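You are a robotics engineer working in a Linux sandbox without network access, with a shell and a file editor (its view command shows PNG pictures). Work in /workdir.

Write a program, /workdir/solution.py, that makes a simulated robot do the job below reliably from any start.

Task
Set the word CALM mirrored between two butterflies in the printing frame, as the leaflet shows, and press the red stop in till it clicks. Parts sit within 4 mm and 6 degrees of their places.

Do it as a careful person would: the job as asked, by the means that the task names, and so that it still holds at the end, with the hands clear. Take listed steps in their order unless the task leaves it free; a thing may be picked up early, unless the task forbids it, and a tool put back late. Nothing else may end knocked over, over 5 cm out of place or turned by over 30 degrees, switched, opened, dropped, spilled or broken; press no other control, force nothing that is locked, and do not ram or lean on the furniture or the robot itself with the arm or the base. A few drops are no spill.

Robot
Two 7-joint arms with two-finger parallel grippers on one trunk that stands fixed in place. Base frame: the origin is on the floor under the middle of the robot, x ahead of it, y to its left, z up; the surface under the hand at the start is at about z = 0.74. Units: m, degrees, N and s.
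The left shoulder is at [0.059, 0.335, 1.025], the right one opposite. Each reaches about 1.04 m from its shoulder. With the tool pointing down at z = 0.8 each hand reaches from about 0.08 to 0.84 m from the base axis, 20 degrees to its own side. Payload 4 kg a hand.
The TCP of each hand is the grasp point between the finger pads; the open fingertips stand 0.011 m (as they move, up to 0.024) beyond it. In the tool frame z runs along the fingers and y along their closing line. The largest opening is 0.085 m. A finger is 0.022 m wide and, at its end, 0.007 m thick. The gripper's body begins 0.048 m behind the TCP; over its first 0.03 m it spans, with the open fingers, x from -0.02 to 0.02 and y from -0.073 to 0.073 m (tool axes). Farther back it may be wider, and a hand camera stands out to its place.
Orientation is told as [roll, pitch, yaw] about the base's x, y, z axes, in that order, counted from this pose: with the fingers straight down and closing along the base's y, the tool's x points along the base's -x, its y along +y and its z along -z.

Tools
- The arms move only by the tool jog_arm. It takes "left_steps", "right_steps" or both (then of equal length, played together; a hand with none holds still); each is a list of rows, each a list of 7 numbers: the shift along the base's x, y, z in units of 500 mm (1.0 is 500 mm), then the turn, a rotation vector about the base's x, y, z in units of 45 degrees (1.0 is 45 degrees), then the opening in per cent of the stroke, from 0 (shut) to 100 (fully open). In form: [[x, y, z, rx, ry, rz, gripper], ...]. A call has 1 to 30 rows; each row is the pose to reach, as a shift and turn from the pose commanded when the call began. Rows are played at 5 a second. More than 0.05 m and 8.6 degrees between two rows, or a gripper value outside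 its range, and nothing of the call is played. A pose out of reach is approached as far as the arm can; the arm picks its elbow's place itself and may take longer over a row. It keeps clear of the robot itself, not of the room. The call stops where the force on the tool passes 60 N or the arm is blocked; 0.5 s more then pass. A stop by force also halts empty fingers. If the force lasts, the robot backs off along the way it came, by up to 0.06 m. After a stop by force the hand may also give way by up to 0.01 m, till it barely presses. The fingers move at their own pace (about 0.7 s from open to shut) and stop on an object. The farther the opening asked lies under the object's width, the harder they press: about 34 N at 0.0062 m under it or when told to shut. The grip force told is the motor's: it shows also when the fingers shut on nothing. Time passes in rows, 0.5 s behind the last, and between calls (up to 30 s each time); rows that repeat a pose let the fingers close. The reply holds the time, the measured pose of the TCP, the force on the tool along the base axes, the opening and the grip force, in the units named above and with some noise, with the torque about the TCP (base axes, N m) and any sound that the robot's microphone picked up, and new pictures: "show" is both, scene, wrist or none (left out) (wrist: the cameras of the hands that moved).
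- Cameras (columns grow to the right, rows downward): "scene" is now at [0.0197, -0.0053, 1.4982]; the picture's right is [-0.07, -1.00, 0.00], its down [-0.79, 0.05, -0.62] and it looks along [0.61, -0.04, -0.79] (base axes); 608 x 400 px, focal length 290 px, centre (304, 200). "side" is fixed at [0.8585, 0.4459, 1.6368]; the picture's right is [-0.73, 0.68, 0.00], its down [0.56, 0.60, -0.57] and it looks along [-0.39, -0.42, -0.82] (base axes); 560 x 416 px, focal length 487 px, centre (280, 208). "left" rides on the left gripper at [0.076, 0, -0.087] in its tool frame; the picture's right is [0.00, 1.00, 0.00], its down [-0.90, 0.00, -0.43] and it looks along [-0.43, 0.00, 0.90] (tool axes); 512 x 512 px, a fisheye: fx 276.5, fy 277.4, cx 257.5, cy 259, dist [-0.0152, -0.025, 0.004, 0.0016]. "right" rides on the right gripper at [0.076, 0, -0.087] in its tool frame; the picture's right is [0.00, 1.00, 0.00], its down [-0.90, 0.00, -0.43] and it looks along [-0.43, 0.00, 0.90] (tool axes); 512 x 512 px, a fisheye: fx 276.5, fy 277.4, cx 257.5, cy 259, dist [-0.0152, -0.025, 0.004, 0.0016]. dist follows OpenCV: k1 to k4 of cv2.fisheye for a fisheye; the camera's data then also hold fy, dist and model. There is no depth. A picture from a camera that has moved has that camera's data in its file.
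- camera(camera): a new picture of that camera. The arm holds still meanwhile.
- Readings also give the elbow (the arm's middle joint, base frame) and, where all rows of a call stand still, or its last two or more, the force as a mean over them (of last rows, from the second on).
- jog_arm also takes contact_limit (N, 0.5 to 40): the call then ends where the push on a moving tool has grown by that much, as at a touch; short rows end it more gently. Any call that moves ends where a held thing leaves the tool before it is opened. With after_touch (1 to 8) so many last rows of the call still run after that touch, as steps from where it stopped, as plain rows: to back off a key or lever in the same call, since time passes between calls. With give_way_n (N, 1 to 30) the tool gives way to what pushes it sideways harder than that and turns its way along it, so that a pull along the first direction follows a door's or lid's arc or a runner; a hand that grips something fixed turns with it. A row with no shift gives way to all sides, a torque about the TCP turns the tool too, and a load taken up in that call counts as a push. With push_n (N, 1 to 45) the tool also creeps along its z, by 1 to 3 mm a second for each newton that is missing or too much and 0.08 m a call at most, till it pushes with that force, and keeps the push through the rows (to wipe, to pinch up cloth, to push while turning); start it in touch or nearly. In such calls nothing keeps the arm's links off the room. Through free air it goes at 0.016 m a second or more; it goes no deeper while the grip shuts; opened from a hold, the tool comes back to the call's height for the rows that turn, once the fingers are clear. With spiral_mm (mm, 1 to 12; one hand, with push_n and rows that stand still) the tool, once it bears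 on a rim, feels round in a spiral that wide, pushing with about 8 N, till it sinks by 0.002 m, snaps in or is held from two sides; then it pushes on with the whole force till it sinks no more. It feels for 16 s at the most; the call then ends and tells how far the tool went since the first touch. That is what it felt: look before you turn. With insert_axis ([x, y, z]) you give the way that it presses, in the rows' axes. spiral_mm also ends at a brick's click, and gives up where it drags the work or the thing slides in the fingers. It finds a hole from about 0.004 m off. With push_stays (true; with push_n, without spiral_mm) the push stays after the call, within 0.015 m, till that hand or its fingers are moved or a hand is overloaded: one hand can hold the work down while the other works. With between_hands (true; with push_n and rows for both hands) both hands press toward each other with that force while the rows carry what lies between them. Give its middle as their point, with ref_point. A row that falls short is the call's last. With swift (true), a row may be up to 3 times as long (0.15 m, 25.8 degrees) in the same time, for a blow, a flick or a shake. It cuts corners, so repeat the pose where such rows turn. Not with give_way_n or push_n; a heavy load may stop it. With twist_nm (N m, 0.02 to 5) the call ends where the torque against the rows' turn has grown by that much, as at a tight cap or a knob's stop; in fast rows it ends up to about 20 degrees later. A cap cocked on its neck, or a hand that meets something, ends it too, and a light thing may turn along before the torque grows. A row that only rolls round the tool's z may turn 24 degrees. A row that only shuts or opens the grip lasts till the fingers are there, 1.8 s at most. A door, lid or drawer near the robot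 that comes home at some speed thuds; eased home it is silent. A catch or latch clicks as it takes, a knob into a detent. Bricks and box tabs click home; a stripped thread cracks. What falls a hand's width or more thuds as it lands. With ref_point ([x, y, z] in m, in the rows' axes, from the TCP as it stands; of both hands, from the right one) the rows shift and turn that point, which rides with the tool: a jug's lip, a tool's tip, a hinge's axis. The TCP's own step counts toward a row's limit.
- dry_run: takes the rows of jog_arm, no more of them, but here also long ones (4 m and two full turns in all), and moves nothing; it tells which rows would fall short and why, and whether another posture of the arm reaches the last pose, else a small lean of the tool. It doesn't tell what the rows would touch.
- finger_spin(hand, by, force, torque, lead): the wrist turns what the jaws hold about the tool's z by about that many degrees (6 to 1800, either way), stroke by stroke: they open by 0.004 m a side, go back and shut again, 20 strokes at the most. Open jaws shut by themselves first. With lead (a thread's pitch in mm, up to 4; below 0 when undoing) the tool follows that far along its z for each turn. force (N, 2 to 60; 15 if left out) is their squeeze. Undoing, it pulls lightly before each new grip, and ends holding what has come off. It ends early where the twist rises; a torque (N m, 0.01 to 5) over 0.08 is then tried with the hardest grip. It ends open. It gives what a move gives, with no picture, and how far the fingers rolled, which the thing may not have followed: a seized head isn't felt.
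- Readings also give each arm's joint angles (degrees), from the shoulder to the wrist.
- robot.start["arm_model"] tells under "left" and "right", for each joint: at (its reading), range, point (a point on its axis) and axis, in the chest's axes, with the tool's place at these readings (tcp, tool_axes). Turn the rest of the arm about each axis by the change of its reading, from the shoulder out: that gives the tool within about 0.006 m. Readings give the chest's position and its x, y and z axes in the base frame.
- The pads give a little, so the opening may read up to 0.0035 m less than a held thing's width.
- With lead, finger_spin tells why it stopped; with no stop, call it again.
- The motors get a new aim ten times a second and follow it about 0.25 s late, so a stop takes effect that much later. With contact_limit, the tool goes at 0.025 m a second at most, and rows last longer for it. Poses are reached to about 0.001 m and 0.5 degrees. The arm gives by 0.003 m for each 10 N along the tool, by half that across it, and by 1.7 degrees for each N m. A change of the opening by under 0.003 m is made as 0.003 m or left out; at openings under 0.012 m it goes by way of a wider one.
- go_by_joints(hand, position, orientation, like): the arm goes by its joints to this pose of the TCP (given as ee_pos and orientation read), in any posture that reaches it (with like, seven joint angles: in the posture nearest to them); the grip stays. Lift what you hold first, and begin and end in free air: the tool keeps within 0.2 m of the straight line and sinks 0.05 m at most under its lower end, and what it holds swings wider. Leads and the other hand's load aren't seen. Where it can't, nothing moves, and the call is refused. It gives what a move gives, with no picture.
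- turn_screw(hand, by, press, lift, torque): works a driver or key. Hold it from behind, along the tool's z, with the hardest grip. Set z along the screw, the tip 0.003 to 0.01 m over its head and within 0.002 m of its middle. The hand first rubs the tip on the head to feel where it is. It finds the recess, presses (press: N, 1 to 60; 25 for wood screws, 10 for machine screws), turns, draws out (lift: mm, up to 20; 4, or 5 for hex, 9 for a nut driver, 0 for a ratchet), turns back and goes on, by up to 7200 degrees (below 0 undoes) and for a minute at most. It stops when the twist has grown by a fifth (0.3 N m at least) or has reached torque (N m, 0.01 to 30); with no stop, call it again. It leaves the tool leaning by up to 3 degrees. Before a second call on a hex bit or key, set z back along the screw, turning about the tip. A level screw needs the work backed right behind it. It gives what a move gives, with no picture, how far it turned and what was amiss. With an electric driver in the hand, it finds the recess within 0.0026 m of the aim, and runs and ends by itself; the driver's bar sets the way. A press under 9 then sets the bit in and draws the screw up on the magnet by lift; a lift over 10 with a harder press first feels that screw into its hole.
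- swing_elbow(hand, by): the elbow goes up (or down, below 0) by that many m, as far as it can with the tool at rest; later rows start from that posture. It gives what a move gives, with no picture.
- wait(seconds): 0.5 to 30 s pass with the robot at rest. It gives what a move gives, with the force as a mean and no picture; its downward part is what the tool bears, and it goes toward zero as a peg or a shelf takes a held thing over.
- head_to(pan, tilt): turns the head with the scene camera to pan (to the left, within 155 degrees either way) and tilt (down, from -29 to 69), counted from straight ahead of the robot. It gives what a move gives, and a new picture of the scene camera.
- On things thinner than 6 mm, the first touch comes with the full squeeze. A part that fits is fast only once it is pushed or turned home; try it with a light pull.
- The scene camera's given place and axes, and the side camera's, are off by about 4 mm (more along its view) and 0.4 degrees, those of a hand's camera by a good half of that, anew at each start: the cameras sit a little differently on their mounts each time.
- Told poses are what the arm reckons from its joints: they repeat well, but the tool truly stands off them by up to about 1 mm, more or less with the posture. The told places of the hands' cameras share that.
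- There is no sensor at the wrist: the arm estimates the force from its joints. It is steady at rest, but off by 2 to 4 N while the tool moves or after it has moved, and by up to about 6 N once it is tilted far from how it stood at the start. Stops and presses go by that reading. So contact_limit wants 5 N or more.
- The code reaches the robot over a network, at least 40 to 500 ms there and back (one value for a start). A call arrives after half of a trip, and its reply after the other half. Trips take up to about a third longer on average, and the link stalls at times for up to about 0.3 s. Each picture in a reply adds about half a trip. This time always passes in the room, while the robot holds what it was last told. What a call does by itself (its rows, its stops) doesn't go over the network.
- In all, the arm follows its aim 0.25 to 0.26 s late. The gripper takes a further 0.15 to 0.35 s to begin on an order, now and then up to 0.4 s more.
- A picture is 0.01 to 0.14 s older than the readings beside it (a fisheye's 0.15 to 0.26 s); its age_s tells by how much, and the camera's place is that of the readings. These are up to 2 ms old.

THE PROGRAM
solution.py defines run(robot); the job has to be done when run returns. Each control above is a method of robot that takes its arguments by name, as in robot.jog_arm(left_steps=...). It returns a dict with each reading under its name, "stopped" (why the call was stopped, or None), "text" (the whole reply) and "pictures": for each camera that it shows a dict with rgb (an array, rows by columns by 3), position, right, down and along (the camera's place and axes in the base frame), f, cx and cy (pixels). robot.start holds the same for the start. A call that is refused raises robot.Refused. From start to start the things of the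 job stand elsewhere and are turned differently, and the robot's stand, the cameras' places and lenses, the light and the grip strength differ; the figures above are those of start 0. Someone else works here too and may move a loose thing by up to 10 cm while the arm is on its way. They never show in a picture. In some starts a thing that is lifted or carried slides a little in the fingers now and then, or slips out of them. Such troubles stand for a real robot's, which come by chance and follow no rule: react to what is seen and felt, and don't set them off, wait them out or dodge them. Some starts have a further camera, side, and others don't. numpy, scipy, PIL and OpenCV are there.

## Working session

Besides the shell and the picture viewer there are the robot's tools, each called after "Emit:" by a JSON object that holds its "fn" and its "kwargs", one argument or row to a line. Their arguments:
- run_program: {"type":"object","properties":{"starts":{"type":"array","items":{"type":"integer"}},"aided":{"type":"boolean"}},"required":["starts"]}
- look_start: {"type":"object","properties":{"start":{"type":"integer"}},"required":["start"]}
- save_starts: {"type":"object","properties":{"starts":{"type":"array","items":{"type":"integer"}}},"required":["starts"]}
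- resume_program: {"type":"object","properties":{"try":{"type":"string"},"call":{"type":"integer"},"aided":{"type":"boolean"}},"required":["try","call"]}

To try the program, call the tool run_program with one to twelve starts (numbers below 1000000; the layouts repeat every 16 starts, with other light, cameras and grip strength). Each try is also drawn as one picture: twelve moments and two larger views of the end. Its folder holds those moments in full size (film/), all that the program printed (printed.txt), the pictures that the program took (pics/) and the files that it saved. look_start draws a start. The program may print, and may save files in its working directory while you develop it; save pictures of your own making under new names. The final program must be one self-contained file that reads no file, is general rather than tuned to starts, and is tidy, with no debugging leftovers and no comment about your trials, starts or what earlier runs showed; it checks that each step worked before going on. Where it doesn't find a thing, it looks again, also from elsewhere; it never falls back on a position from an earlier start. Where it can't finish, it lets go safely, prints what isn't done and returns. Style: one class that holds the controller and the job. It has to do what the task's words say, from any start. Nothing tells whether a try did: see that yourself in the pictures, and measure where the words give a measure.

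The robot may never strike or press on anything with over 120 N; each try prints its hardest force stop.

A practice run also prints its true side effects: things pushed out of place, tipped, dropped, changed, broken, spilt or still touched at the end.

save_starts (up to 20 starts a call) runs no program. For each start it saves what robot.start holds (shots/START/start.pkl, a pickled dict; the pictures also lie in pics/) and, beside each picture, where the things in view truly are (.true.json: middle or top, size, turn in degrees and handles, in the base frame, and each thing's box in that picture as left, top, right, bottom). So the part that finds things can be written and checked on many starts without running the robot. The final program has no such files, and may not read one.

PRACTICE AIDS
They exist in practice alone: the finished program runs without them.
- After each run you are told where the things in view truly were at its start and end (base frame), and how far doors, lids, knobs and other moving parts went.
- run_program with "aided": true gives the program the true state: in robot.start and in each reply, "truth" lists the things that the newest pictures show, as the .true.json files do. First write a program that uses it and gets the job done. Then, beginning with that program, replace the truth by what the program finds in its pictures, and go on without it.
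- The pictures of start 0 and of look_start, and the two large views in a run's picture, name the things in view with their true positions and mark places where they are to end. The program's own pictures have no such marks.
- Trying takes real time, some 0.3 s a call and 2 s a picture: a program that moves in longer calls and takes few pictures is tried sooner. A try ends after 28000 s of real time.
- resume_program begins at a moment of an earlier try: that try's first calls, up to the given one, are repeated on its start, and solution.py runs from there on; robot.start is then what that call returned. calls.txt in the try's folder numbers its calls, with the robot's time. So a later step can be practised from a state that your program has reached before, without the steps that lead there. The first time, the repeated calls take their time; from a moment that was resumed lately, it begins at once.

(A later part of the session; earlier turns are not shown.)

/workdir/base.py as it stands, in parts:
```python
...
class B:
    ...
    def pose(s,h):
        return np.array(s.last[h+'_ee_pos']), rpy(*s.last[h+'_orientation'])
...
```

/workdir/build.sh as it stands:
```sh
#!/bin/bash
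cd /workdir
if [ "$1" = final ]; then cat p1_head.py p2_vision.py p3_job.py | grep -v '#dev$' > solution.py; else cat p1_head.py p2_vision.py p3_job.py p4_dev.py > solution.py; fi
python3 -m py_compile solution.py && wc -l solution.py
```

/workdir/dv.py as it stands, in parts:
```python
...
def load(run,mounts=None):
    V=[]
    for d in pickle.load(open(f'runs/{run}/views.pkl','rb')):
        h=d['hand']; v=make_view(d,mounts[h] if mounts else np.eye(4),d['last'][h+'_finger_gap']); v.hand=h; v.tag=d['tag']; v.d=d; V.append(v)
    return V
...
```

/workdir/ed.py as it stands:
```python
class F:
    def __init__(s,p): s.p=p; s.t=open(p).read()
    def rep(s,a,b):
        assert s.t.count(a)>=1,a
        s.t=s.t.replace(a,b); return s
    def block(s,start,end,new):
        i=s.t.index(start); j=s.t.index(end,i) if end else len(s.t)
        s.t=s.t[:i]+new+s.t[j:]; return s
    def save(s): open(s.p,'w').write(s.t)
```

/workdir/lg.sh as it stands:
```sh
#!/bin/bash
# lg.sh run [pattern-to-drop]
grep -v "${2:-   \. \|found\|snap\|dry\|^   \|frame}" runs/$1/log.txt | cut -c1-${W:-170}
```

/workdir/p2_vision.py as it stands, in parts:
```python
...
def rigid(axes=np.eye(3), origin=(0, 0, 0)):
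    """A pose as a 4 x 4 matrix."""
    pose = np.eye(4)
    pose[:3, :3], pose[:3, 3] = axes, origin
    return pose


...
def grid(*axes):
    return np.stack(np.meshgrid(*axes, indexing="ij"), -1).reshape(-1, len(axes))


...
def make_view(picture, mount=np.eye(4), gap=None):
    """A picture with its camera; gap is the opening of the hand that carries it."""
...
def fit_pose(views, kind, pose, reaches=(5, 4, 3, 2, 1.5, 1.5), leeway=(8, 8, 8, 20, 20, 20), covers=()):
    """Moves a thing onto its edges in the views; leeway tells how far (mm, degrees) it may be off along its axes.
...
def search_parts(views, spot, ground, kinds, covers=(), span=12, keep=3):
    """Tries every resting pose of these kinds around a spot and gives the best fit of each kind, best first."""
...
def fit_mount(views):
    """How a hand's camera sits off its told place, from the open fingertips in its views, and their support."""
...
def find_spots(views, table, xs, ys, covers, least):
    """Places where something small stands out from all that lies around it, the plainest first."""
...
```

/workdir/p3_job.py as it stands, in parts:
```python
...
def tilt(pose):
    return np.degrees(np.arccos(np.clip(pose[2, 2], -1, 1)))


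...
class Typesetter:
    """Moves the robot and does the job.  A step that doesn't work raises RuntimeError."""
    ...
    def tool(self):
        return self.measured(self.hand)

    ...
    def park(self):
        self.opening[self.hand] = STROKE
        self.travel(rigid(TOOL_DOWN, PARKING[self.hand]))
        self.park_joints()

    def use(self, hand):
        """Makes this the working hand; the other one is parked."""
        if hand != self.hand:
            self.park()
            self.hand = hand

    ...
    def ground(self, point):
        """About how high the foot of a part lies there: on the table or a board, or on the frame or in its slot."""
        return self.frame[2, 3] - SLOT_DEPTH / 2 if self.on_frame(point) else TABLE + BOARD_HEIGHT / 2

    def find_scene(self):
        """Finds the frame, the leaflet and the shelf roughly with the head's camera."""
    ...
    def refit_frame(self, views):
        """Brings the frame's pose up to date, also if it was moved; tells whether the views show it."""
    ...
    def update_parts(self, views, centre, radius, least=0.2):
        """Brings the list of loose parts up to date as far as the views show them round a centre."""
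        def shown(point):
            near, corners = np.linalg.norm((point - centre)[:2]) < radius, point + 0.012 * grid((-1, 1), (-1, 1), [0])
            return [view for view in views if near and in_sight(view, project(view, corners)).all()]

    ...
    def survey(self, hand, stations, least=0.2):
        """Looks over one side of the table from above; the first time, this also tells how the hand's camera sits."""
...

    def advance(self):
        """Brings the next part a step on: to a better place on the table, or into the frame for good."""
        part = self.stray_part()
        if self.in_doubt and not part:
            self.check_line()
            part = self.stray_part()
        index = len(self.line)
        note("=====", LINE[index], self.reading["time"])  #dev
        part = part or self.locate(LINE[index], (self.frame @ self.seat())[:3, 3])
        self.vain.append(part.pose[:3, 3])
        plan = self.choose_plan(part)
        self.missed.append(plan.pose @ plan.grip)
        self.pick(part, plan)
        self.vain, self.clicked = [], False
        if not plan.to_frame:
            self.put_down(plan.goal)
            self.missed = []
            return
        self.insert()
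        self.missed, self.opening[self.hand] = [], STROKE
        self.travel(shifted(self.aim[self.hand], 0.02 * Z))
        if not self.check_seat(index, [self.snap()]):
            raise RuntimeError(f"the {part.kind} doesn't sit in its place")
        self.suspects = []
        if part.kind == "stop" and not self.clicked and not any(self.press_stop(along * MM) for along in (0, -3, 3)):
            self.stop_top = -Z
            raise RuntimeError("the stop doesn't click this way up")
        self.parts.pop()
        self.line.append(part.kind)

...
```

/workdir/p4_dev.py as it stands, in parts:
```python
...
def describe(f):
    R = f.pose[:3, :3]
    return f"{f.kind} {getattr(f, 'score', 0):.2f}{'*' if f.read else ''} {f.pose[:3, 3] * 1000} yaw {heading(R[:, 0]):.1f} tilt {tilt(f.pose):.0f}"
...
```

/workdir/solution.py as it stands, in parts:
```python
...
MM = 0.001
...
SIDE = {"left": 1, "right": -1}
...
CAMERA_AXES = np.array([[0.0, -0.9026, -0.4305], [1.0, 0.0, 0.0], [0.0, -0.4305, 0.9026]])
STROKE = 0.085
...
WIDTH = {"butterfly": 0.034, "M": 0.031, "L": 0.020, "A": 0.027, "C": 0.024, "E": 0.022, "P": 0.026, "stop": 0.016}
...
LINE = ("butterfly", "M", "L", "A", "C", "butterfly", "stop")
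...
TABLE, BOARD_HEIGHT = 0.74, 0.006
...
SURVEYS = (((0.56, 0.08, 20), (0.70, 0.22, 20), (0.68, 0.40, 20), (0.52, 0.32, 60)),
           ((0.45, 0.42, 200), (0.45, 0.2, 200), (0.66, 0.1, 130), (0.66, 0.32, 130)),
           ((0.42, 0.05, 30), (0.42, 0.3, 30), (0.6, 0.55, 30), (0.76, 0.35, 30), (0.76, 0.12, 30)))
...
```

View /workdir/v/a.png

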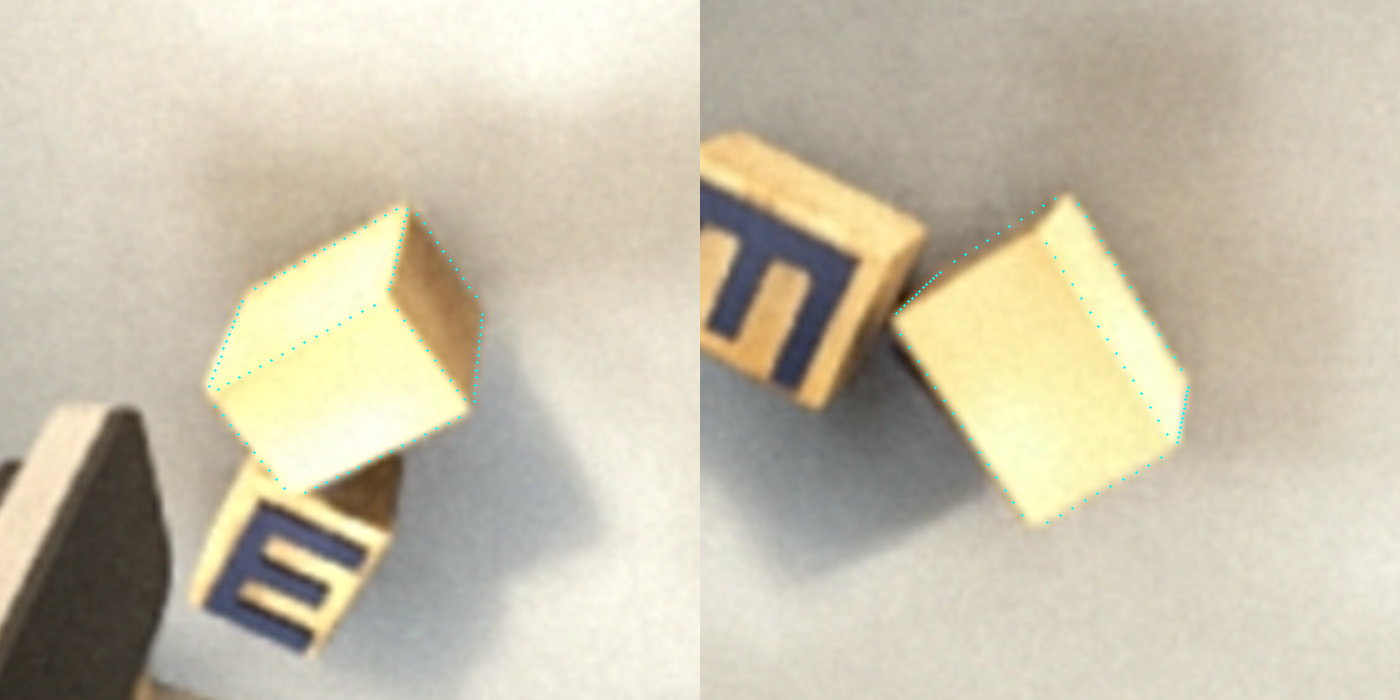

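```bash
cd /workdir && cp solution.py final_039.py && mkdir -p bak039 && cp p1_head.py p2_vision.py p3_job.py p4_dev.py bak039/ && grep -n "def add_part" -A48 p3_job.py && grep -n "def run" -A22 p3_job.py && grep -n "def fit_mount" -A9 p2_vision.py
```

```text
338:    def add_part(self, found):
339-        """Takes the best of these fits that is good into the list of loose parts, in place of worse ones that it overlaps.
340-
341-        A block on its face shows only its size; if that is about right, it is the one that is being set.
342-        """
343-        note("  found", [describe(fit) for fit in found[:2]])  #dev
344-        wanted = LINE[len(self.line)]
345-        for fit in sorted(found, key=lambda fit: -fit.score - 0.05 * (fit.kind == wanted and tilt(fit.pose) > 150)):
346-            good = fit.score > (0.45 if lies_flat(fit.pose) and not fit.read else 0.57)
347-            best = all(fit.score > part.score + 0.1 for part in self.parts + self.set_parts() if overlap(fit, part))
348-            if good and best and all(box_distance(fit.pose[:3, 3], *box) > 0.008 for box in self.obstacles()):
349-                fit.pose = levelled(fit.pose)
350-                self.parts = [part for part in self.parts if not overlap(fit, part)] + [fit]
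351-                return
352-
353-    def update_parts(self, views, centre, radius, least=0.2):
354-        """Brings the list of loose parts up to date as far as the views show them round a centre."""
355-        def shown(point):
356-            near, corners = np.linalg.norm((point - centre)[:2]) < radius, point + 0.012 * grid((-1, 1), (-1, 1), [0])
357-            return [view for view in views if near and in_sight(view, project(view, corners)).all()]
358-
359-        known, covers = [part for part in self.parts if shown(part.pose[:3, 3])], self.covers()
360-        self.parts = [part for part in self.parts if not shown(part.pose[:3, 3])]
361-        for part in known:
362-            spot = part.pose[:3, 3]
363-            poses = [fit_pose(shown(spot), part.kind, levelled(part.pose), leeway=(8, 8, 8) + turns, covers=covers)
364-                     for turns in ((20, 20, 20), (0.5, 0.5, 0.5))]
365-            fit = max((judge(shown(spot), part.kind, pose, covers) for pose in poses),
366-                      key=lambda fit: fit.score + 0.06 * lies_flat(fit.pose))
367-            sure = fit.read and fit.score > 0.7
368-            fit.score += 0.06 * (fit.read and lies_flat(fit.pose))
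369-            self.add_part([fit] + ([] if sure else search_parts(shown(spot), spot, self.ground(spot), WIDTH, covers)))
370-        steps = np.arange(-radius - 0.04, radius + 0.04, 0.002)
371-        masks = [(shifted(self.frame, -0.008 * Z), np.r_[FRAME_HALF + 0.004, 0.014]), (self.leaflet[0], self.leaflet[1] + 0.012)]
372-        for spot in find_spots(views, TABLE, centre[0] + steps, centre[1] + steps, masks + covers, least)[:20]:
373-            if shown(spot) and all(np.linalg.norm((spot - part.pose[:3, 3])[:2]) > 0.022 for part in self.parts):
374-                self.add_part(search_parts(shown(spot), spot, self.ground(spot), WIDTH, covers))
375-
376-    def view_frame(self, count):
377-        """Close views of the frame; if it isn't where it was, the head's camera seeks it anew."""
378-        for _ in range(2):
379-            middle = self.frame[:3, 3]
380-            self.use(self.nearer_hand(middle))
381-            views = self.look_at(middle, self.easy_twists(middle, 20, 110, 200, 65, 155, 245), count, 0.11)
382-            if views and self.refit_frame(views):
383-                return views
384-            self.park()
385-            self.find_scene()
386-        raise RuntimeError("the frame wasn't seen")
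883:    def run(self):
884-        try:
885-            self.park()
886-            self.use("right")
887-            self.park()
888-            self.find_scene()
889-            for hand in ("right", "left"):
890-                self.survey(hand, SURVEYS[0])
891-            note("parts", *["\n   " + describe(part) for part in self.parts])  #dev
892-            while len(self.line) < len(LINE):
893-                self.set_next()
894-            self.check_line()
895-            if len(self.line) < len(LINE):
896-                raise RuntimeError(f"the {LINE[len(self.line)]} is no longer in its place")
897-            print("The line is set and the stop has clicked.")
898-        except Exception as trouble:
899-            print(f"Not done: {trouble}. Not known to be set: {', '.join(LINE[len(self.line):]) or 'nothing'}.")
900-            note("GIVE UP", traceback.format_exc())  #dev
901-        self.clear_hands()
902-
903-
904:def run(robot):
905-    Typesetter(robot).run()
480:def fit_mount(views):
481-    """How a hand's camera sits off its told place, from the open fingertips in its views, and their support."""
482-    told = rigid(CAMERA_AXES, CAMERA_AT)
483-    views = [Record(**{**vars(view), "pose": told}) for view in views]
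484-    starts = [rigid(origin=shift * MM) for shift in np.vstack([np.zeros(3), 3 * CAMERA_AXES.T, -3 * CAMERA_AXES.T])]
485-    fits = [fit_pose(views, "fingers", start, (12, 8, 5, 3, 2, 1.5), (6, 6, 6, 0.05, 0.05, 0.2)) for start in starts]
486-    scores = [support(views, "fingers", fit).all for fit in fits]
487-    return inverse(fits[np.argmax(scores)] @ told) @ told, max(scores)
488-
489-
```

```bash
cd /workdir && python3 - <<'E'
from ed import F
F('p2_vision.py').rep('''    starts = [rigid(origin=shift * MM) for shift in np.vstack([np.zeros(3), 3 * CAMERA_AXES.T, -3 * CAMERA_AXES.T])]
    fits = [fit_pose(views, "fingers", start, (12, 8, 5, 3, 2, 1.5), (6, 6, 6, 0.05, 0.05, 0.2)) for start in starts]
''','''    starts = [rigid(origin=CAMERA_AXES @ shift * MM) for shift in grid(range(-8, 9, 4), range(-8, 9, 4), (-6, 0, 6))]
    fits = [fit_pose(views, "fingers", start, (8, 5, 3, 2, 1.5, 1.5), (6, 6, 6, 0.05, 0.05, 0.2)) for start in starts]
''').save()
f=F('p3_job.py')
f.rep('''        A block on its face shows only its size; if that is about right, it is the one that is being set.
''','''        A block whose face is hidden shows only its size; if that is about right, it is the one that is missing.
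''')
f.rep('''        wanted = LINE[len(self.line)]
        for fit in sorted(found, key=lambda fit: -fit.score - 0.05 * (fit.kind == wanted and tilt(fit.pose) > 150)):
''','''        for fit in sorted(found, key=lambda fit: -fit.score - 0.07 * (fit.kind == self.missing() and not fit.read)):
''')
f.rep('''    def add_part(self, found):
''','''    def missing(self):
        """The kind of part that is to be set next, if none of that kind is known."""
        wanted = LINE[len(self.line)]
        return None if any(part.kind == wanted for part in self.parts) else wanted

    def add_part(self, found):
''')
f.rep('''        for spot in find_spots(views, TABLE, centre[0] + steps, centre[1] + steps, masks + covers, least)[:20]:
            if shown(spot) and all(np.linalg.norm((spot - part.pose[:3, 3])[:2]) > 0.022 for part in self.parts):
                self.add_part(search_parts(shown(spot), spot, self.ground(spot), WIDTH, covers))
''','''        for _ in range(2):
            for spot in find_spots(views, TABLE, centre[0] + steps, centre[1] + steps, masks + covers, least)[:20]:
                if shown(spot) and all(np.linalg.norm((spot - part.pose[:3, 3])[:2]) > 0.022 for part in self.parts):
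                    self.add_part(search_parts(shown(spot), spot, self.ground(spot), WIDTH, covers))
            if not self.missing():
                break
            # A part that has fallen against another one stands out only when that one is masked.
            covers += map(box_of, self.parts)
''')
f.rep('''            self.park()
            self.use("right")
            self.park()
            self.find_scene()
            for hand in ("right", "left"):
                self.survey(hand, SURVEYS[0])
''','''            self.get_ready()
''')
f.rep('''    def advance(self):
''','''    def get_ready(self):
        """Parks both hands, finds the frame and looks over the table, anew from other places if that goes wrong."""
        for stations in SURVEYS:
            try:
                for hand in SIDE:
                    self.use(hand)
                    self.park()
                self.find_scene()
                for hand in reversed(SIDE):
                    self.survey(hand, stations)
                return
            except (RuntimeError, self.robot.Refused) as trouble:
                print(f"Trying again: {trouble}.")
        raise RuntimeError("the table couldn't be looked over")

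    def advance(self):
''')
f.save()
E
./build.sh && cat > t44.py <<'E'
import sys,os,glob,json,pickle,time
import solution as S
from solution import *
import cv2
def pic(f):
    d=json.load(open(f[:-4]+'.json')); d['rgb']=cv2.imread(f)[:,:,::-1]; return d
class Fake:
    def __init__(s,run):
        s.run=run; s.start={h+k:v for h in SIDE for k,v in (('_orientation',[0,0,0]),('_ee_pos',[0,0,1]))}; s.start['head pan, tilt']=(0,0)
    def head_to(s,**k): return {'pictures':{'scene':pic(sorted(glob.glob(f'runs/{s.run}/pics/*_scene.png'))[1])}}
def job(run):
    T=Typesetter(Fake(run)); T.find_scene(); return T
def files(run,hand): return sorted(glob.glob(f'runs/{run}/pics/*_{hand}.png'),key=lambda f:int(os.path.basename(f).split('_')[0]))[1:]
if __name__=='__main__':
    r='039_start272'; T=job(r)
    m,s=fit_mount([make_view(pic(f),np.eye(4),STROKE) for f in files(r,'left')[:4]])
    vw=lambda n: make_view(pic(f'runs/{r}/pics/{n}_left.png'),m,STROKE)
    T.line=list(LINE[:3])
    for ns,c,rad,least in (((350,352),[0.59,0.3,0.75],0.1,0.2),((368,370,372,374),[0.6,0.18,0],0.36,0.14),((391,393,395,398,400),[0.6,0.18,0],0.36,0.14),((417,419,421,423),[0.6,0.18,0],0.36,0.14)):
        T.parts=[]; t=time.process_time(); V=[vw(n) for n in ns]; T.refit_frame(V); T.update_parts(V,np.array(c),rad,least)
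        print(ns,round(time.process_time()-t)); [print('   ',describe(p)) for p in T.parts]
E
python3 t44.py
```

```text
1605 solution.py
(350, 352) 4
    E 0.76* [636.39 280.07 756.42] yaw -103.2 tilt 0
    A 0.61 [598.88 281.52 759.03] yaw -113.5 tilt 90
(368, 370, 372, 374) 22
    butterfly 0.80* [694.38 244.09 755.29] yaw -172.7 tilt 18
    E 0.72* [636.14 280.4  756.4 ] yaw -103.2 tilt 0
    A 0.50 [598.91 282.5  759.45] yaw 67.0 tilt 90
(391, 393, 395, 398, 400) 24
    butterfly 0.76* [693.47 243.67 756.4 ] yaw -172.8 tilt 18
    E 0.67* [635.17 279.66 757.18] yaw -103.6 tilt 0
    A 0.48 [597.94 282.12 759.53] yaw -107.3 tilt 90
(417, 419, 421, 423) 22
    butterfly 0.77* [693.44 243.51 756.03] yaw -172.8 tilt 18
    E 0.75* [635.17 279.46 757.4 ] yaw -103.3 tilt 0
    A 0.55 [597.66 280.83 759.97] yaw -168.8 tilt 90
```

```bash
cd /workdir && python3 - <<'E'
from ed import F
f=F('p3_job.py')
f.rep('''        for fit in sorted(found, key=lambda fit: -fit.score - 0.07 * (fit.kind == self.missing() and not fit.read)):
''','''        likely = None if any(fit.read for fit in found) else self.missing()
        for fit in sorted(found, key=lambda fit: -fit.score - 0.07 * (fit.kind == likely)):
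''').save()
E
./build.sh; nproc; cat > t45.py <<'E'
from t44 import *
from multiprocessing import Pool
def one(run):
    cv2.setNumThreads(1)
    D=pickle.load(open(f'runs/{run}/views.pkl','rb')); T=job(run); out=[]; n=0
    V=[]
    for d in D:
        v=Record(**d['view']); v.image=v.image.astype(np.float32); V.append(v)
    i=8
    while i<len(D)-1 and n<7:
        a,b=V[i],V[i+1]
        pa,pb=[v.tool[:3,3]+0.08*v.tool[:3,2] for v in (a,b)]
        if a.gap>0.084 and b.gap>0.084 and D[i+1]['call']-D[i]['call']<4 and np.linalg.norm(pa-pb)<0.005 and pa[2]<0.79:
            T.frame=D[i]['frame']; T.line=list(LINE[:D[i]['line']]); n+=1
            T.parts=[]; T.missing=lambda:None; T.update_parts([a,b],pa,0.1); first=list(T.parts)
            T.parts=[]; T.missing=lambda:'X'; T.update_parts([a,b],pa,0.1)
            for p in T.parts:
                if not any(np.allclose(p.pose,q.pose) for q in first): out.append(f"{run} {i} new {describe(p)} | first {[describe(q) for q in first]}")
            i+=1
        i+=1
    return n,out
if __name__=='__main__':
    runs=[os.path.basename(r) for p in sys.argv[1:] for r in sorted(glob.glob(f'runs/{p}*'))]
    with Pool(int(os.cpu_count())) as P:
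        R=P.map(one,runs,1)
    print(sum(n for n,_ in R)); [print(l) for _,o in R for l in o]
E
OMP_NUM_THREADS=1 OPENBLAS_NUM_THREADS=1 timeout 560 python3 t45.py 038
```

```text
1606 solution.py
2
84
```

```bash
cd /workdir && ./build.sh && cat >> solution.py <<'E'
_init = Typesetter.__init__
def _patched(self, robot):
    _init(self, robot); self.line = list(LINE[:3])
Typesetter.__init__ = _patched
E
```

```text
1606 solution.py
```

Emit:
{"fn": "resume_program", "kwargs": {
  "try": "039_start272",
  "call": 309,
  "aided": false
}}

```text
start 272: the program ran to its end; ended at 1339 s after 396 calls; force stops 0; side effects: none; picture: runs/040_start272/film.png
truly, at the start (base frame, m): printing frame middle [0.607, -0.094, 0.75], turned 155.0 degrees; butterfly ornament middle [0.694, 0.245, 0.757], turned -172.0 degrees; letter m block middle [0.507, 0.182, 0.758], turned 4.0 degrees; letter l block middle [0.556, -0.24, 0.758], turned -32.0 degrees; letter a block middle [0.551, 0.385, 0.757], turned 3.0 degrees; letter c block middle [0.485, -0.283, 0.758], turned -1.0 degrees; butterfly ornament middle [0.602, -0.433, 0.758], turned -114.0 degrees; end stop middle [0.531, -0.431, 0.754], turned 57.0 degrees; sorts board middle [0.589, -0.34, 0.743], turned -93.0 degrees; letter p block middle [0.642, -0.368, 0.758], turned -89.0 degrees; type board middle [0.581, 0.267, 0.743], turned -96.0 degrees; letter e block middle [0.633, 0.281, 0.758], turned -101.0 degrees; wood type leaflet middle [0.876, -0.065, 0.873], turned -87.0 degrees
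truly, at the end (base frame, m): printing frame middle [0.608, -0.094, 0.75], turned 155.0 degrees; butterfly ornament middle [0.555, -0.069, 0.762], turned 155.0 degrees; letter m block middle [0.648, -0.113, 0.762], turned 155.0 degrees; letter l block middle [0.625, -0.102, 0.762], turned 155.0 degrees; letter a block middle [0.604, -0.092, 0.762], turned 155.0 degrees; letter c block middle [0.581, -0.081, 0.762], turned 155.0 degrees; butterfly ornament middle [0.678, -0.127, 0.762], turned 155.0 degrees; end stop middle [0.53, -0.057, 0.762], turned -25.0 degrees; sorts board middle [0.589, -0.34, 0.743], turned -93.0 degrees; type board middle [0.581, 0.267, 0.743], turned -96.0 degrees; letter p block middle [0.642, -0.368, 0.758], turned -89.0 degrees; letter e block middle [0.636, 0.281, 0.758], turned -103.0 degrees
Trying again: the stop doesn't click this way up.
The line is set and the stop has clicked.
time [1339.0, 396] cpu 84
```

```bash
cd /workdir && W=200 ./lg.sh 040_start272 | head -60; ./build.sh
```

```text
[2 574s]    joints left [-68.  33. -93. 109.  34.  76. 144.] None
[4 576s]    joints left [-68.  32. -93. 109.  33.  76. 146.] None
[6 579s]    joints right [-68.  32. -92. 109.  33.  75. 146.] None
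[7 580s] scene [ 0.6  -0.1   0.76] 156.000 0.897 [ 0.79 -0.06  0.74] -88.000 0.940
[7 580s] shelf 0.576
[15 591s] mount right [ 2.5  -1.08 -2.96] 0.857
[17 607s]    joints right [-68.  31. -91. 109.  32.  75. 147.] None
[25 619s] mount left [-0.91  0.66 -1.48] 0.873
[25 619s] parts 
[25 619s] ===== A 618.800
[27 634s]    joints left [-68.  32. -92. 109.  33.  76. 146.] None
[38 665s] inspected None (array([-0.01,  0.04, -0.02]), array([0.03, 0.03, 0.01]), np.float64(63.434925079345696))
[40 672s]    joints right [-68.  32. -93. 109.  34.  76. 145.] None
[57 721s] inspected A 0.82* [598.07 281.77 759.41] yaw -108.6 tilt 90 (array([-0.  ,  0.  , -0.02]), array([0.06, 0.06, 0.01]), np.float64(78.69004821777344))
[59 721s] plan left False 10.764 0.048 grip [-0. -1. -0.] [ 0.97  0.   -0.26] [-18.73   0.    -2.23] [0.4  0.   0.75] [-1.  0.  0.]
[63 728s] last look A 0.78* [598.43 282.74 759.9 ] yaw -163.5 tilt 90 [0.36 0.97 0.49]
[67 733s] gripped [0.26 0.   0.42] 30.000
[70 738s] held True 0.798 [0.06 0.05 0.02] [ 0. -0. -0.]
[70 738s] held False 0.792 [ 0.49  0.05 -0.73] [ 0.   -0.06 -0.  ]
[72 744s] put down [-0.07 -0.38  0.36]
[74 748s] ===== A 747.700
[83 770s] inspected A 0.80* [399.48   3.89 752.81] yaw -47.4 tilt 90 None
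[84 770s] plan left False 1.456 0.048 grip [0. 1. 0.] [ 0.5   0.   -0.87] [-11.76   0.    20.37] [0.4  0.   0.75] [0. 0. 1.]
[90 785s] last look A 0.75* [399.84   3.61 754.01] yaw -124.1 tilt 90 [ 0.36 -0.28  1.2 ]
[94 791s] gripped [-0.11  0.   -0.19] 30.000
[99 800s] held True 0.626 [ 0.04 -0.09  0.08] [ 0.  0. -0.]
[99 800s] held False 0.744 [ 1.47 -0.05 -1.45] [ 0.    1.28 -0.  ]
[101 805s] put down [ 0.   -0.02  1.07]
[103 809s] ===== A 808.700
[109 821s] inspected A 0.92* [400.4    4.39 750.15] yaw 119.8 tilt 0 None
[111 828s]    joints left [-68.  32. -92. 108.  33.  75. 146.] None
[113 828s] plan right True 0.300 0.048 grip [-0. -1. -0.] [ 0.  0. -1.] [ 0.    0.   25.52] [ 0.6  -0.09  0.76] [0. 0. 1.]
[117 834s] last look A 0.84* [400.24   5.37 751.13] yaw 119.4 tilt 0 [-0.16  0.98  0.98]
[121 840s] gripped [0.02 0.   0.15] 30.000
[126 847s] held True 0.804 [-0.07  0.03 -0.73] [-0.  0.  0.]
[126 847s] held False 0.830 [-0.39 -0.   -0.18] [ 0.   0.7 -0. ]
[126 847s] fingers 0 [3.55]
[128 850s] above [ 3.21  0.   14.89] lowest 0
[129 851s] entry [ 3.12  0.   11.59]
[130 854s] lowered [ 2.94 -0.08  2.59]
[131 856s] slid [-0.24 -0.11  2.59]
[133 858s] seated [ 0.04 -0.03  0.69]
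[137 863s] sits 3 A 0.87* [603.53 -91.89 760.32] yaw 154.5 tilt 0 [-0.57 -0.35  0.11] [ 0.05  0.02 -0.04]
[137 863s] ===== C 863.100
[141 870s] inspected C 0.91* [ 484.49 -282.64  756.2 ] yaw -2.2 tilt 0 (array([ 0.03, -0.  , -0.02]), array([0.06, 0.03, 0.01]), np.float64(86.18592071533203))
[142 870s] plan right True 0.000 0.048 grip [-0. -1. -0.] [ 0.  0. -1.] [ 1.    0.   25.52] [ 0.58 -0.08  0.76] [ 0. -0.  1.]
[146 877s] last look C 0.80* [ 485.19 -282.5   757.35] yaw -1.9 tilt 0 [0.7  0.13 1.15]
[150 882s] gripped [0.34 0.   0.53] 30.000
[156 892s] held True 0.751 [-0.03 -0.04  1.26] [ 0.  0. -0.]
[156 892s] held False 0.806 [ 0.02 -0.03  1.61] [ 0.    1.64 -0.  ]
[156 892s] fingers 0 [2.69]
[158 896s] above [ 3.25 -0.57 15.13] lowest 0
[159 897s] entry [ 3.3  -0.44 11.93]
[160 900s] lowered [ 3.35 -0.08  9.93]
[161 901s] above [ 3.49 -0.18 15.13] lowest 0
[162 902s] entry [ 3.26 -0.35 12.43]
[163 905s] lowered [ 3.08 -0.21  2.13]
[164 907s] slid [-0.44  0.04  2.03]
[166 910s] seated [-0.31 -0.1   1.33]
[170 915s] sits 4 C 0.86* [580.1  -81.24 760.29] yaw 154.6 tilt 0 [-0.15 -0.22  0.19] [ 0.16 -0.07  0.12]
1606 solution.py
```

Emit:
{"fn": "run_program", "kwargs": {
  "starts": [273,274,275,276,277,278,279,280,281,282,283,284],
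  "aided": false
}}

```text
start 273: the program ran to its end; ended at 583 s after 279 calls; force stops 0; side effects: none; picture: runs/041_start273/film.png
truly, at the start (base frame, m): printing frame middle [0.674, -0.058, 0.75], turned 131.0 degrees; butterfly ornament middle [0.755, 0.246, 0.752], turned 83.0 degrees; letter m block middle [0.599, 0.344, 0.752], turned 155.0 degrees; letter l block middle [0.573, -0.399, 0.758], turned 117.0 degrees; letter a block middle [0.522, 0.247, 0.758], turned 100.0 degrees; letter c block middle [0.748, -0.367, 0.756], turned 136.0 degrees; butterfly ornament middle [0.523, -0.453, 0.756], turned 79.0 degrees; end stop middle [0.652, -0.47, 0.754], turned -97.0 degrees; type board middle [0.613, 0.2, 0.743], turned -95.0 degrees; letter e block middle [0.665, 0.216, 0.758], turned -100.0 degrees; sorts board middle [0.631, -0.354, 0.743], turned -101.0 degrees
truly, at the end (base frame, m): printing frame middle [0.674, -0.058, 0.75], turned 131.0 degrees; butterfly ornament middle [0.725, -0.116, 0.762], turned 131.0 degrees; letter m block middle [0.704, -0.092, 0.762], turned 131.0 degrees; letter l block middle [0.687, -0.073, 0.762], turned 131.0 degrees; letter a block middle [0.671, -0.055, 0.762], turned 131.0 degrees; letter c block middle [0.654, -0.036, 0.762], turned 131.0 degrees; butterfly ornament middle [0.635, -0.014, 0.762], turned 131.0 degrees; end stop middle [0.617, 0.006, 0.762], turned -49.0 degrees; sorts board middle [0.631, -0.354, 0.743], turned -101.0 degrees; type board middle [0.613, 0.2, 0.743], turned -95.0 degrees; letter p block middle [0.68, -0.389, 0.758], turned -97.0 degrees; letter e block middle [0.665, 0.216, 0.758], turned -100.0 degrees
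The line is set and the stop has clicked.
time [583.2, 279] cpu 42

start 274: the program ran to its end; ended at 719 s after 398 calls; force stops 0; side effects: none; picture: runs/041_start274/film.png
truly, at the start (base frame, m): printing frame middle [0.602, -0.124, 0.75], turned -10.0 degrees; butterfly ornament middle [0.602, 0.159, 0.758], turned -146.0 degrees; letter m block middle [0.635, 0.253, 0.758], turned -118.0 degrees; letter l block middle [0.478, -0.446, 0.758], turned 100.0 degrees; letter a block middle [0.495, 0.138, 0.758], turned -99.0 degrees; letter c block middle [0.501, -0.329, 0.758], turned 46.0 degrees; butterfly ornament middle [0.712, -0.365, 0.752], turned 87.0 degrees; end stop middle [0.548, -0.489, 0.754], turned -69.0 degrees; type board middle [0.574, 0.203, 0.743], turned -116.0 degrees; letter e block middle [0.628, 0.199, 0.758], turned -121.0 degrees; sorts board middle [0.569, -0.428, 0.743], turned -94.0 degrees
truly, at the end (base frame, m): printing frame middle [0.601, -0.124, 0.75], turned -10.0 degrees; butterfly ornament middle [0.525, -0.111, 0.762], turned -10.0 degrees; letter m block middle [0.557, -0.117, 0.762], turned -10.0 degrees; letter l block middle [0.583, -0.121, 0.762], turned -10.0 degrees; letter a block middle [0.606, -0.125, 0.762], turned -10.0 degrees; letter c block middle [0.631, -0.129, 0.762], turned -10.0 degrees; butterfly ornament middle [0.659, -0.134, 0.762], turned -10.0 degrees; end stop middle [0.686, -0.139, 0.762], turned 169.0 degrees; sorts board middle [0.569, -0.428, 0.743], turned -94.0 degrees; letter p block middle [0.622, -0.457, 0.758], turned -90.0 degrees; type board middle [0.574, 0.203, 0.743], turned -116.0 degrees; letter e block middle [0.628, 0.199, 0.758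], turned -121.0 degrees
Trying again: the stop doesn't click this way up.
The line is set and the stop has clicked.
time [719.0, 398] cpu 53

start 275: the program ran to its end; ended at 454 s after 251 calls; force stops 0; side effects: none; picture: runs/041_start275/film.png
truly, at the start (base frame, m): printing frame middle [0.657, 0.018, 0.75], turned -2.0 degrees; butterfly ornament middle [0.619, 0.201, 0.758], turned 56.0 degrees; letter m block middle [0.652, 0.359, 0.758], turned -103.0 degrees; letter l block middle [0.76, -0.27, 0.758], turned 166.0 degrees; letter a block middle [0.712, 0.166, 0.758], turned 103.0 degrees; letter c block middle [0.59, -0.379, 0.758], turned -34.0 degrees; butterfly ornament middle [0.583, -0.253, 0.758], turned 12.0 degrees; end stop middle [0.631, -0.44, 0.757], turned -89.0 degrees; type board middle [0.697, 0.25, 0.743], turned -95.0 degrees; sorts board middle [0.679, -0.358, 0.743], turned -89.0 degrees; letter e block middle [0.748, 0.265, 0.758], turned -100.0 degrees; letter p block middle [0.735, -0.382, 0.758], turned -85.0 degrees
truly, at the end (base frame, m): printing frame middle [0.657, 0.018, 0.75], turned -2.0 degrees; butterfly ornament middle [0.58, 0.02, 0.762], turned -2.0 degrees; letter m block middle [0.612, 0.019, 0.762], turned -2.0 degrees; letter l block middle [0.638, 0.019, 0.762], turned -2.0 degrees; letter a block middle [0.661, 0.019, 0.762], turned -2.0 degrees; letter c block middle [0.687, 0.018, 0.762], turned -2.0 degrees; butterfly ornament middle [0.716, 0.017, 0.762], turned -2.0 degrees; end stop middle [0.743, 0.016, 0.762], turned 178.0 degrees; sorts board middle [0.679, -0.358, 0.743], turned -89.0 degrees; type board middle [0.697, 0.25, 0.743], turned -95.0 degrees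; letter p block middle [0.735, -0.382, 0.758], turned -85.0 degrees
The line is set and the stop has clicked.
time [454.2, 251] cpu 40

start 276: the program ran to its end; ended at 948 s after 425 calls; force stops 0; side effects: none; picture: runs/041_start276/film.png
truly, at the start (base frame, m): printing frame middle [0.636, 0.018, 0.75], turned -171.0 degrees; butterfly ornament middle [0.796, 0.197, 0.756], turned -97.0 degrees; letter m block middle [0.657, 0.4, 0.758], turned -139.0 degrees; letter l block middle [0.732, -0.37, 0.758], turned -59.0 degrees; letter a block middle [0.58, 0.319, 0.756], turned -100.0 degrees; letter c block middle [0.573, -0.221, 0.755], turned 126.0 degrees; butterfly ornament middle [0.678, -0.379, 0.758], turned 91.0 degrees; end stop middle [0.623, -0.347, 0.754], turned -121.0 degrees; type board middle [0.695, 0.296, 0.743], turned -100.0 degrees; letter e block middle [0.748, 0.307, 0.758], turned -105.0 degrees; sorts board middle [0.692, -0.272, 0.743], turned -92.0 degrees
truly, at the end (base frame, m): printing frame middle [0.637, 0.018, 0.75], turned -171.0 degrees; butterfly ornament middle [0.713, 0.03, 0.762], turned -171.0 degrees; letter m block middle [0.681, 0.025, 0.762], turned -171.0 degrees; letter l block middle [0.656, 0.022, 0.762], turned -171.0 degrees; letter a block middle [0.633, 0.018, 0.762], turned -171.0 degrees; letter c block middle [0.607, 0.014, 0.762], turned -171.0 degrees; butterfly ornament middle [0.579, 0.009, 0.762], turned -171.0 degrees; end stop middle [0.552, 0.006, 0.762], turned 9.0 degrees; type board middle [0.695, 0.296, 0.743], turned -100.0 degrees; sorts board middle [0.692, -0.272, 0.743], turned -92.0 degrees; letter e block middle [0.748, 0.307, 0.758],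 turned -105.0 degrees; letter p block middle [0.746, -0.299, 0.758], turned -88.0 degrees
Trying again: the stop doesn't click this way up.
The line is set and the stop has clicked.
time [947.7, 425] cpu 57

start 277: the program ran to its end; ended at 667 s after 369 calls; force stops 0; side effects: none; picture: runs/041_start277/film.png
truly, at the start (base frame, m): printing frame middle [0.705, -0.173, 0.75], turned 27.0 degrees; butterfly ornament middle [0.605, 0.123, 0.758], turned -84.0 degrees; letter m block middle [0.699, 0.18, 0.758], turned 156.0 degrees; letter l block middle [0.767, -0.526, 0.758], turned 139.0 degrees; letter a block middle [0.593, 0.202, 0.758], turned -130.0 degrees; letter c block middle [0.675, -0.481, 0.758], turned 8.0 degrees; butterfly ornament middle [0.627, -0.437, 0.758], turned -166.0 degrees; end stop middle [0.653, -0.58, 0.754], turned -55.0 degrees; type board middle [0.667, 0.111, 0.743], turned -97.0 degrees; letter e block middle [0.72, 0.125, 0.758], turned -102.0 degrees; sorts board middle [0.687, -0.458, 0.743], turned -71.0 degrees
truly, at the end (base frame, m): printing frame middle [0.706, -0.173, 0.75], turned 27.0 degrees; butterfly ornament middle [0.758, -0.147, 0.762], turned 27.0 degrees; letter m block middle [0.666, -0.194, 0.762], turned 27.0 degrees; letter l block middle [0.688, -0.182, 0.762], turned 27.0 degrees; letter a block middle [0.709, -0.171, 0.762], turned 27.0 degrees; letter c block middle [0.732, -0.159, 0.762], turned 27.0 degrees; butterfly ornament middle [0.637, -0.208, 0.762], turned 27.0 degrees; end stop middle [0.782, -0.134, 0.762], turned -153.0 degrees; sorts board middle [0.687, -0.458, 0.743], turned -71.0 degrees
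Trying again: the fingers didn't close on the L.
The line is set and the stop has clicked.
time [666.5, 369] cpu 52

start 278: the program ran to its end; ended at 587 s after 347 calls; force stops 0; side effects: none; picture: runs/041_start278/film.png
truly, at the start (base frame, m): printing frame middle [0.608, -0.191, 0.75], turned 133.0 degrees; butterfly ornament middle [0.705, 0.022, 0.758], turned 139.0 degrees; letter m block middle [0.591, 0.151, 0.758], turned -110.0 degrees; letter l block middle [0.557, -0.351, 0.756], turned -12.0 degrees; letter a block middle [0.533, 0.231, 0.758], turned 179.0 degrees; letter c block middle [0.575, -0.453, 0.758], turned -7.0 degrees; butterfly ornament middle [0.683, -0.552, 0.758], turned 139.0 degrees; end stop middle [0.608, -0.563, 0.754], turned -164.0 degrees; type board middle [0.628, 0.118, 0.743], turned -92.0 degrees; letter e block middle [0.679, 0.136, 0.758], turned -97.0 degrees; sorts board middle [0.642, -0.47, 0.743], turned -90.0 degrees; letter p block middle [0.697, -0.495, 0.758], turned -86.0 degrees
truly, at the end (base frame, m): printing frame middle [0.608, -0.191, 0.75], turned 133.0 degrees; butterfly ornament middle [0.662, -0.247, 0.762], turned 133.0 degrees; letter m block middle [0.639, -0.224, 0.762], turned 134.0 degrees; letter l block middle [0.622, -0.205, 0.762], turned 134.0 degrees; letter a block middle [0.606, -0.188, 0.762], turned 134.0 degrees; letter c block middle [0.588, -0.169, 0.762], turned 134.0 degrees; butterfly ornament middle [0.568, -0.148, 0.762], turned 134.0 degrees; end stop middle [0.549, -0.129, 0.762], turned -47.0 degrees; sorts board middle [0.642, -0.47, 0.743], turned -90.0 degrees; letter p block middle [0.697, -0.495, 0.758], turned -86.0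 degrees; type board middle [0.628, 0.118, 0.743], turned -92.0 degrees; letter e block middle [0.679, 0.136, 0.758], turned -97.0 degrees
The line is set and the stop has clicked.
time [586.8, 347] cpu 46

start 279: the program ran to its end; ended at 486 s after 275 calls; force stops 0; side effects: none; picture: runs/041_start279/film.png
truly, at the start (base frame, m): printing frame middle [0.601, -0.011, 0.75], turned -72.0 degrees; butterfly ornament middle [0.601, 0.379, 0.758], turned 32.0 degrees; letter m block middle [0.657, 0.208, 0.758], turned -109.0 degrees; letter l block middle [0.543, -0.337, 0.758], turned -60.0 degrees; letter a block middle [0.473, 0.2, 0.754], turned 6.0 degrees; letter c block middle [0.64, -0.224, 0.758], turned 111.0 degrees; butterfly ornament middle [0.504, -0.414, 0.756], turned 116.0 degrees; end stop middle [0.605, -0.44, 0.754], turned -92.0 degrees; type board middle [0.591, 0.281, 0.743], turned -86.0 degrees; letter e block middle [0.639, 0.305, 0.758], turned -91.0 degrees; sorts board middle [0.617, -0.335, 0.743], turned -86.0 degrees; letter p block middle [0.674, -0.356, 0.758], turned -82.0 degrees; wood type leaflet middle [0.847, 0.05, 0.873], turned -85.0 degrees
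truly, at the end (base frame, m): printing frame middle [0.601, -0.011, 0.75], turned -72.0 degrees; butterfly ornament middle [0.577, 0.062, 0.762], turned -72.0 degrees; letter m block middle [0.587, 0.032, 0.762], turned -72.0 degrees; letter l block middle [0.595, 0.008, 0.762], turned -72.0 degrees; letter a block middle [0.602, -0.015, 0.762], turned -72.0 degrees; letter c block middle [0.61, -0.039, 0.762], turned -72.0 degrees; butterfly ornament middle [0.619, -0.067, 0.762], turned -72.0 degrees; end stop middle [0.628, -0.092, 0.762], turned 108.0 degrees; type board middle [0.591, 0.281, 0.743], turned -86.0 degrees; sorts board middle [0.617, -0.335, 0.743], turned -86.0 degrees; letter e block middle [0.639, 0.305, 0.758], turned -91.0 degrees; letter p block middle [0.674, -0.356, 0.758], turned -82.0 degrees
The line is set and the stop has clicked.
time [486.3, 275] cpu 40

start 280: the program ran to its end; ended at 921 s after 534 calls; force stops 0; side effects: none; picture: runs/041_start280/film.png
truly, at the start (base frame, m): printing frame middle [0.655, -0.08, 0.75], turned -136.0 degrees; butterfly ornament middle [0.679, 0.166, 0.758], turned -156.0 degrees; letter m block middle [0.574, 0.39, 0.757], turned 45.0 degrees; letter l block middle [0.523, -0.379, 0.755], turned 34.0 degrees; letter a block middle [0.638, 0.395, 0.755], turned 99.0 degrees; letter c block middle [0.544, -0.308, 0.758], turned 107.0 degrees; butterfly ornament middle [0.717, -0.312, 0.758], turned 170.0 degrees; end stop middle [0.633, -0.41, 0.754], turned 22.0 degrees; sorts board middle [0.644, -0.331, 0.743], turned -91.0 degrees; letter p block middle [0.699, -0.357, 0.758], turned -87.0 degrees; type board middle [0.629, 0.272, 0.743], turned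 -94.0 degrees; letter e block middle [0.68, 0.288, 0.758], turned -99.0 degrees
truly, at the end (base frame, m): printing frame middle [0.655, -0.079, 0.75], turned -136.0 degrees; butterfly ornament middle [0.613, -0.12, 0.762], turned -136.0 degrees; letter m block middle [0.687, -0.048, 0.762], turned -136.0 degrees; letter l block middle [0.669, -0.066, 0.762], turned -136.0 degrees; letter a block middle [0.652, -0.082, 0.762], turned -136.0 degrees; letter c block middle [0.634, -0.101, 0.762], turned -136.0 degrees; butterfly ornament middle [0.711, -0.026, 0.762], turned -136.0 degrees; end stop middle [0.594, -0.139, 0.762], turned 44.0 degrees; type board middle [0.629, 0.272, 0.743], turned -94.0 degrees; sorts board middle [0.644, -0.331, 0.743], turned -91.0 degrees; letter e block middle [0.68, 0.288, 0.758], turned -99.0 degrees; letter p block middle [0.699, -0.357, 0.758], turned -87.0 degrees
Trying again: the stop doesn't click this way up.
The line is set and the stop has clicked.
time [920.8, 534] cpu 63

start 281: the program ran to its end; ended at 477 s after 265 calls; force stops 0; side effects: none; picture: runs/041_start281/film.png
truly, at the start (base frame, m): printing frame middle [0.645, 0.011, 0.75], turned 116.0 degrees; butterfly ornament middle [0.562, 0.22, 0.758], turned 108.0 degrees; letter m block middle [0.758, 0.166, 0.752], turned 25.0 degrees; letter l block middle [0.546, -0.358, 0.758], turned -87.0 degrees; letter a block middle [0.657, 0.389, 0.758], turned -135.0 degrees; letter c block middle [0.677, -0.274, 0.758], turned 11.0 degrees; butterfly ornament middle [0.616, -0.296, 0.758], turned 57.0 degrees; end stop middle [0.589, -0.406, 0.757], turned -79.0 degrees; type board middle [0.636, 0.292, 0.743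], turned -90.0 degrees; letter e block middle [0.686, 0.312, 0.758], turned -95.0 degrees; sorts board middle [0.623, -0.318, 0.743], turned -79.0 degrees; letter p block middle [0.681, -0.331, 0.758], turned -75.0 degrees
truly, at the end (base frame, m): printing frame middle [0.645, 0.01, 0.75], turned 116.0 degrees; butterfly ornament middle [0.62, 0.063, 0.762], turned 116.0 degrees; letter m block middle [0.665, -0.03, 0.762], turned 116.0 degrees; letter l block middle [0.654, -0.007, 0.762], turned 116.0 degrees; letter a block middle [0.644, 0.014, 0.762], turned 116.0 degrees; letter c block middle [0.632, 0.037, 0.762], turned 116.0 degrees; butterfly ornament middle [0.679, -0.059, 0.762], turned 116.0 degrees; end stop middle [0.608, 0.087, 0.762], turned -63.0 degrees; sorts board middle [0.623, -0.318, 0.743], turned -79.0 degrees; type board middle [0.636, 0.292, 0.743], turned -90.0 degrees; letter p block middle [0.681, -0.331, 0.758], turned -75.0 degrees; letter e block middle [0.686, 0.312, 0.758], turned -95.0 degrees
The line is set and the stop has clicked.
time [477.2, 265] cpu 41

start 282: the program ran to its end; ended at 1022 s after 526 calls; force stops 0; side effects: none; picture: runs/041_start282/film.png
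truly, at the start (base frame, m): printing frame middle [0.585, -0.086, 0.75], turned 56.0 degrees; butterfly ornament middle [0.685, 0.246, 0.758], turned -90.0 degrees; letter m block middle [0.558, 0.209, 0.758], turned 87.0 degrees; letter l block middle [0.618, -0.47, 0.758], turned -43.0 degrees; letter a block middle [0.468, 0.295, 0.756], turned -170.0 degrees; letter c block middle [0.625, -0.282, 0.758], turned 173.0 degrees; butterfly ornament middle [0.568, -0.271, 0.758], turned -60.0 degrees; end stop middle [0.486, -0.466, 0.754], turned -97.0 degrees; type board middle [0.587, 0.24, 0.743], turned -88.0 degrees; letter e block middle [0.636, 0.261, 0.758], turned -93.0 degrees; sorts board middle [0.574, -0.368, 0.743], turned -96.0 degrees; letter p block middle [0.626, -0.399, 0.758], turned -92.0 degrees; wood type leaflet middle [0.841, -0.046, 0.873], turned -83.0 degrees
truly, at the end (base frame, m): printing frame middle [0.585, -0.086, 0.75], turned 56.0 degrees; butterfly ornament middle [0.619, -0.038, 0.762], turned 56.0 degrees; letter m block middle [0.56, -0.124, 0.762], turned 56.0 degrees; letter l block middle [0.575, -0.103, 0.762], turned 56.0 degrees; letter a block middle [0.588, -0.083, 0.762], turned 56.0 degrees; letter c block middle [0.602, -0.062, 0.762], turned 56.0 degrees; butterfly ornament middle [0.542, -0.15, 0.762], turned 56.0 degrees; end stop middle [0.634, -0.016, 0.762], turned -124.0 degrees; sorts board middle [0.574, -0.368, 0.743], turned -96.0 degrees; letter p block middle [0.626, -0.399, 0.758], turned -92.0 degrees; type board middle [0.587, 0.24, 0.743], turned -88.0 degrees; letter e block middle [0.637, 0.261, 0.758], turned -93.0 degrees
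Trying again: the right hand didn't get where it was sent.
Trying again: the stop slipped out of the fingers.
Trying again: the stop doesn't click this way up.
The line is set and the stop has clicked.
time [1022.0, 526] cpu 79

start 283: the program ran to its end; ended at 566 s after 302 calls; force stops 0; side effects: none; picture: runs/041_start283/film.png
truly, at the start (base frame, m): printing frame middle [0.604, 0.007, 0.75], turned 68.0 degrees; butterfly ornament middle [0.63, 0.266, 0.758], turned -88.0 degrees; letter m block middle [0.699, 0.191, 0.756], turned -25.0 degrees; letter l block middle [0.669, -0.407, 0.756], turned -141.0 degrees; letter a block middle [0.496, 0.23, 0.758], turned -159.0 degrees; letter c block middle [0.559, -0.368, 0.758], turned 7.0 degrees; butterfly ornament middle [0.587, -0.265, 0.758], turned -47.0 degrees; end stop middle [0.512, -0.406, 0.754], turned -136.0 degrees; type board middle [0.573, 0.285, 0.743], turned -86.0 degrees; letter e block middle [0.621, 0.308, 0.758], turned -91.0 degrees; sorts board middle [0.561, -0.36, 0.743], turned -119.0 degrees; letter p block middle [0.597, -0.408, 0.758], turned -115.0 degrees; wood type leaflet middle [0.866, -0.005, 0.873], turned -84.0 degrees
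truly, at the end (base frame, m): printing frame middle [0.604, 0.007, 0.75], turned 68.0 degrees; butterfly ornament middle [0.626, 0.061, 0.762], turned 68.0 degrees; letter m block middle [0.587, -0.034, 0.762], turned 68.0 degrees; letter l block middle [0.597, -0.011, 0.762], turned 68.0 degrees; letter a block middle [0.606, 0.011, 0.762], turned 68.0 degrees; letter c block middle [0.616, 0.034, 0.762], turned 68.0 degrees; butterfly ornament middle [0.574, -0.064, 0.762], turned 68.0 degrees; end stop middle [0.637, 0.086, 0.762], turned -112.0 degrees; sorts board middle [0.561, -0.36, 0.743], turned -119.0 degrees; letter p block middle [0.597, -0.408, 0.758], turned -115.0 degrees; type board middle [0.573, 0.285, 0.743], turned -86.0 degrees; letter e block middle [0.621, 0.308, 0.758], turned -91.0 degrees
Trying again: the C isn't where it was.
The line is set and the stop has clicked.
time [565.6, 302] cpu 52

start 284: the program ran to its end; ended at 721 s after 378 calls; force stops 0; side effects: none; picture: runs/041_start284/film.png
truly, at the start (base frame, m): printing frame middle [0.615, -0.192, 0.75], turned -143.0 degrees; butterfly ornament middle [0.678, 0.221, 0.758], turned 92.0 degrees; letter m block middle [0.63, 0.097, 0.758], turned -176.0 degrees; letter l block middle [0.676, -0.367, 0.758], turned 141.0 degrees; letter a block middle [0.614, 0.041, 0.758], turned -5.0 degrees; letter c block middle [0.527, -0.499, 0.752], turned 173.0 degrees; butterfly ornament middle [0.544, -0.392, 0.755], turned -161.0 degrees; end stop middle [0.625, -0.566, 0.752], turned -107.0 degrees; type board middle [0.63, 0.134, 0.743], turned -90.0 degrees; letter e block middle [0.681, 0.154, 0.758], turned -95.0 degrees; sorts board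 middle [0.664, -0.446, 0.743], turned -92.0 degrees; letter p block middle [0.718, -0.472, 0.758], turned -88.0 degrees
truly, at the end (base frame, m): printing frame middle [0.616, -0.191, 0.75], turned -143.0 degrees; butterfly ornament middle [0.569, -0.227, 0.762], turned -143.0 degrees; letter m block middle [0.652, -0.164, 0.762], turned -143.0 degrees; letter l block middle [0.631, -0.18, 0.762], turned -143.0 degrees; letter a block middle [0.612, -0.194, 0.762], turned -143.0 degrees; letter c block middle [0.592, -0.209, 0.762], turned -143.0 degrees; butterfly ornament middle [0.677, -0.145, 0.762], turned -143.0 degrees; end stop middle [0.547, -0.243, 0.762], turned 37.0 degrees; sorts board middle [0.664, -0.446, 0.743], turned -92.0 degrees; type board middle [0.63, 0.134, 0.743], turned -90.0 degrees; letter p block middle [0.718, -0.472, 0.758], turned -88.0 degrees; letter e block middle [0.681, 0.154, 0.758], turned -95.0 degrees
The line is set and the stop has clicked.
time [721.0, 378] cpu 65
```

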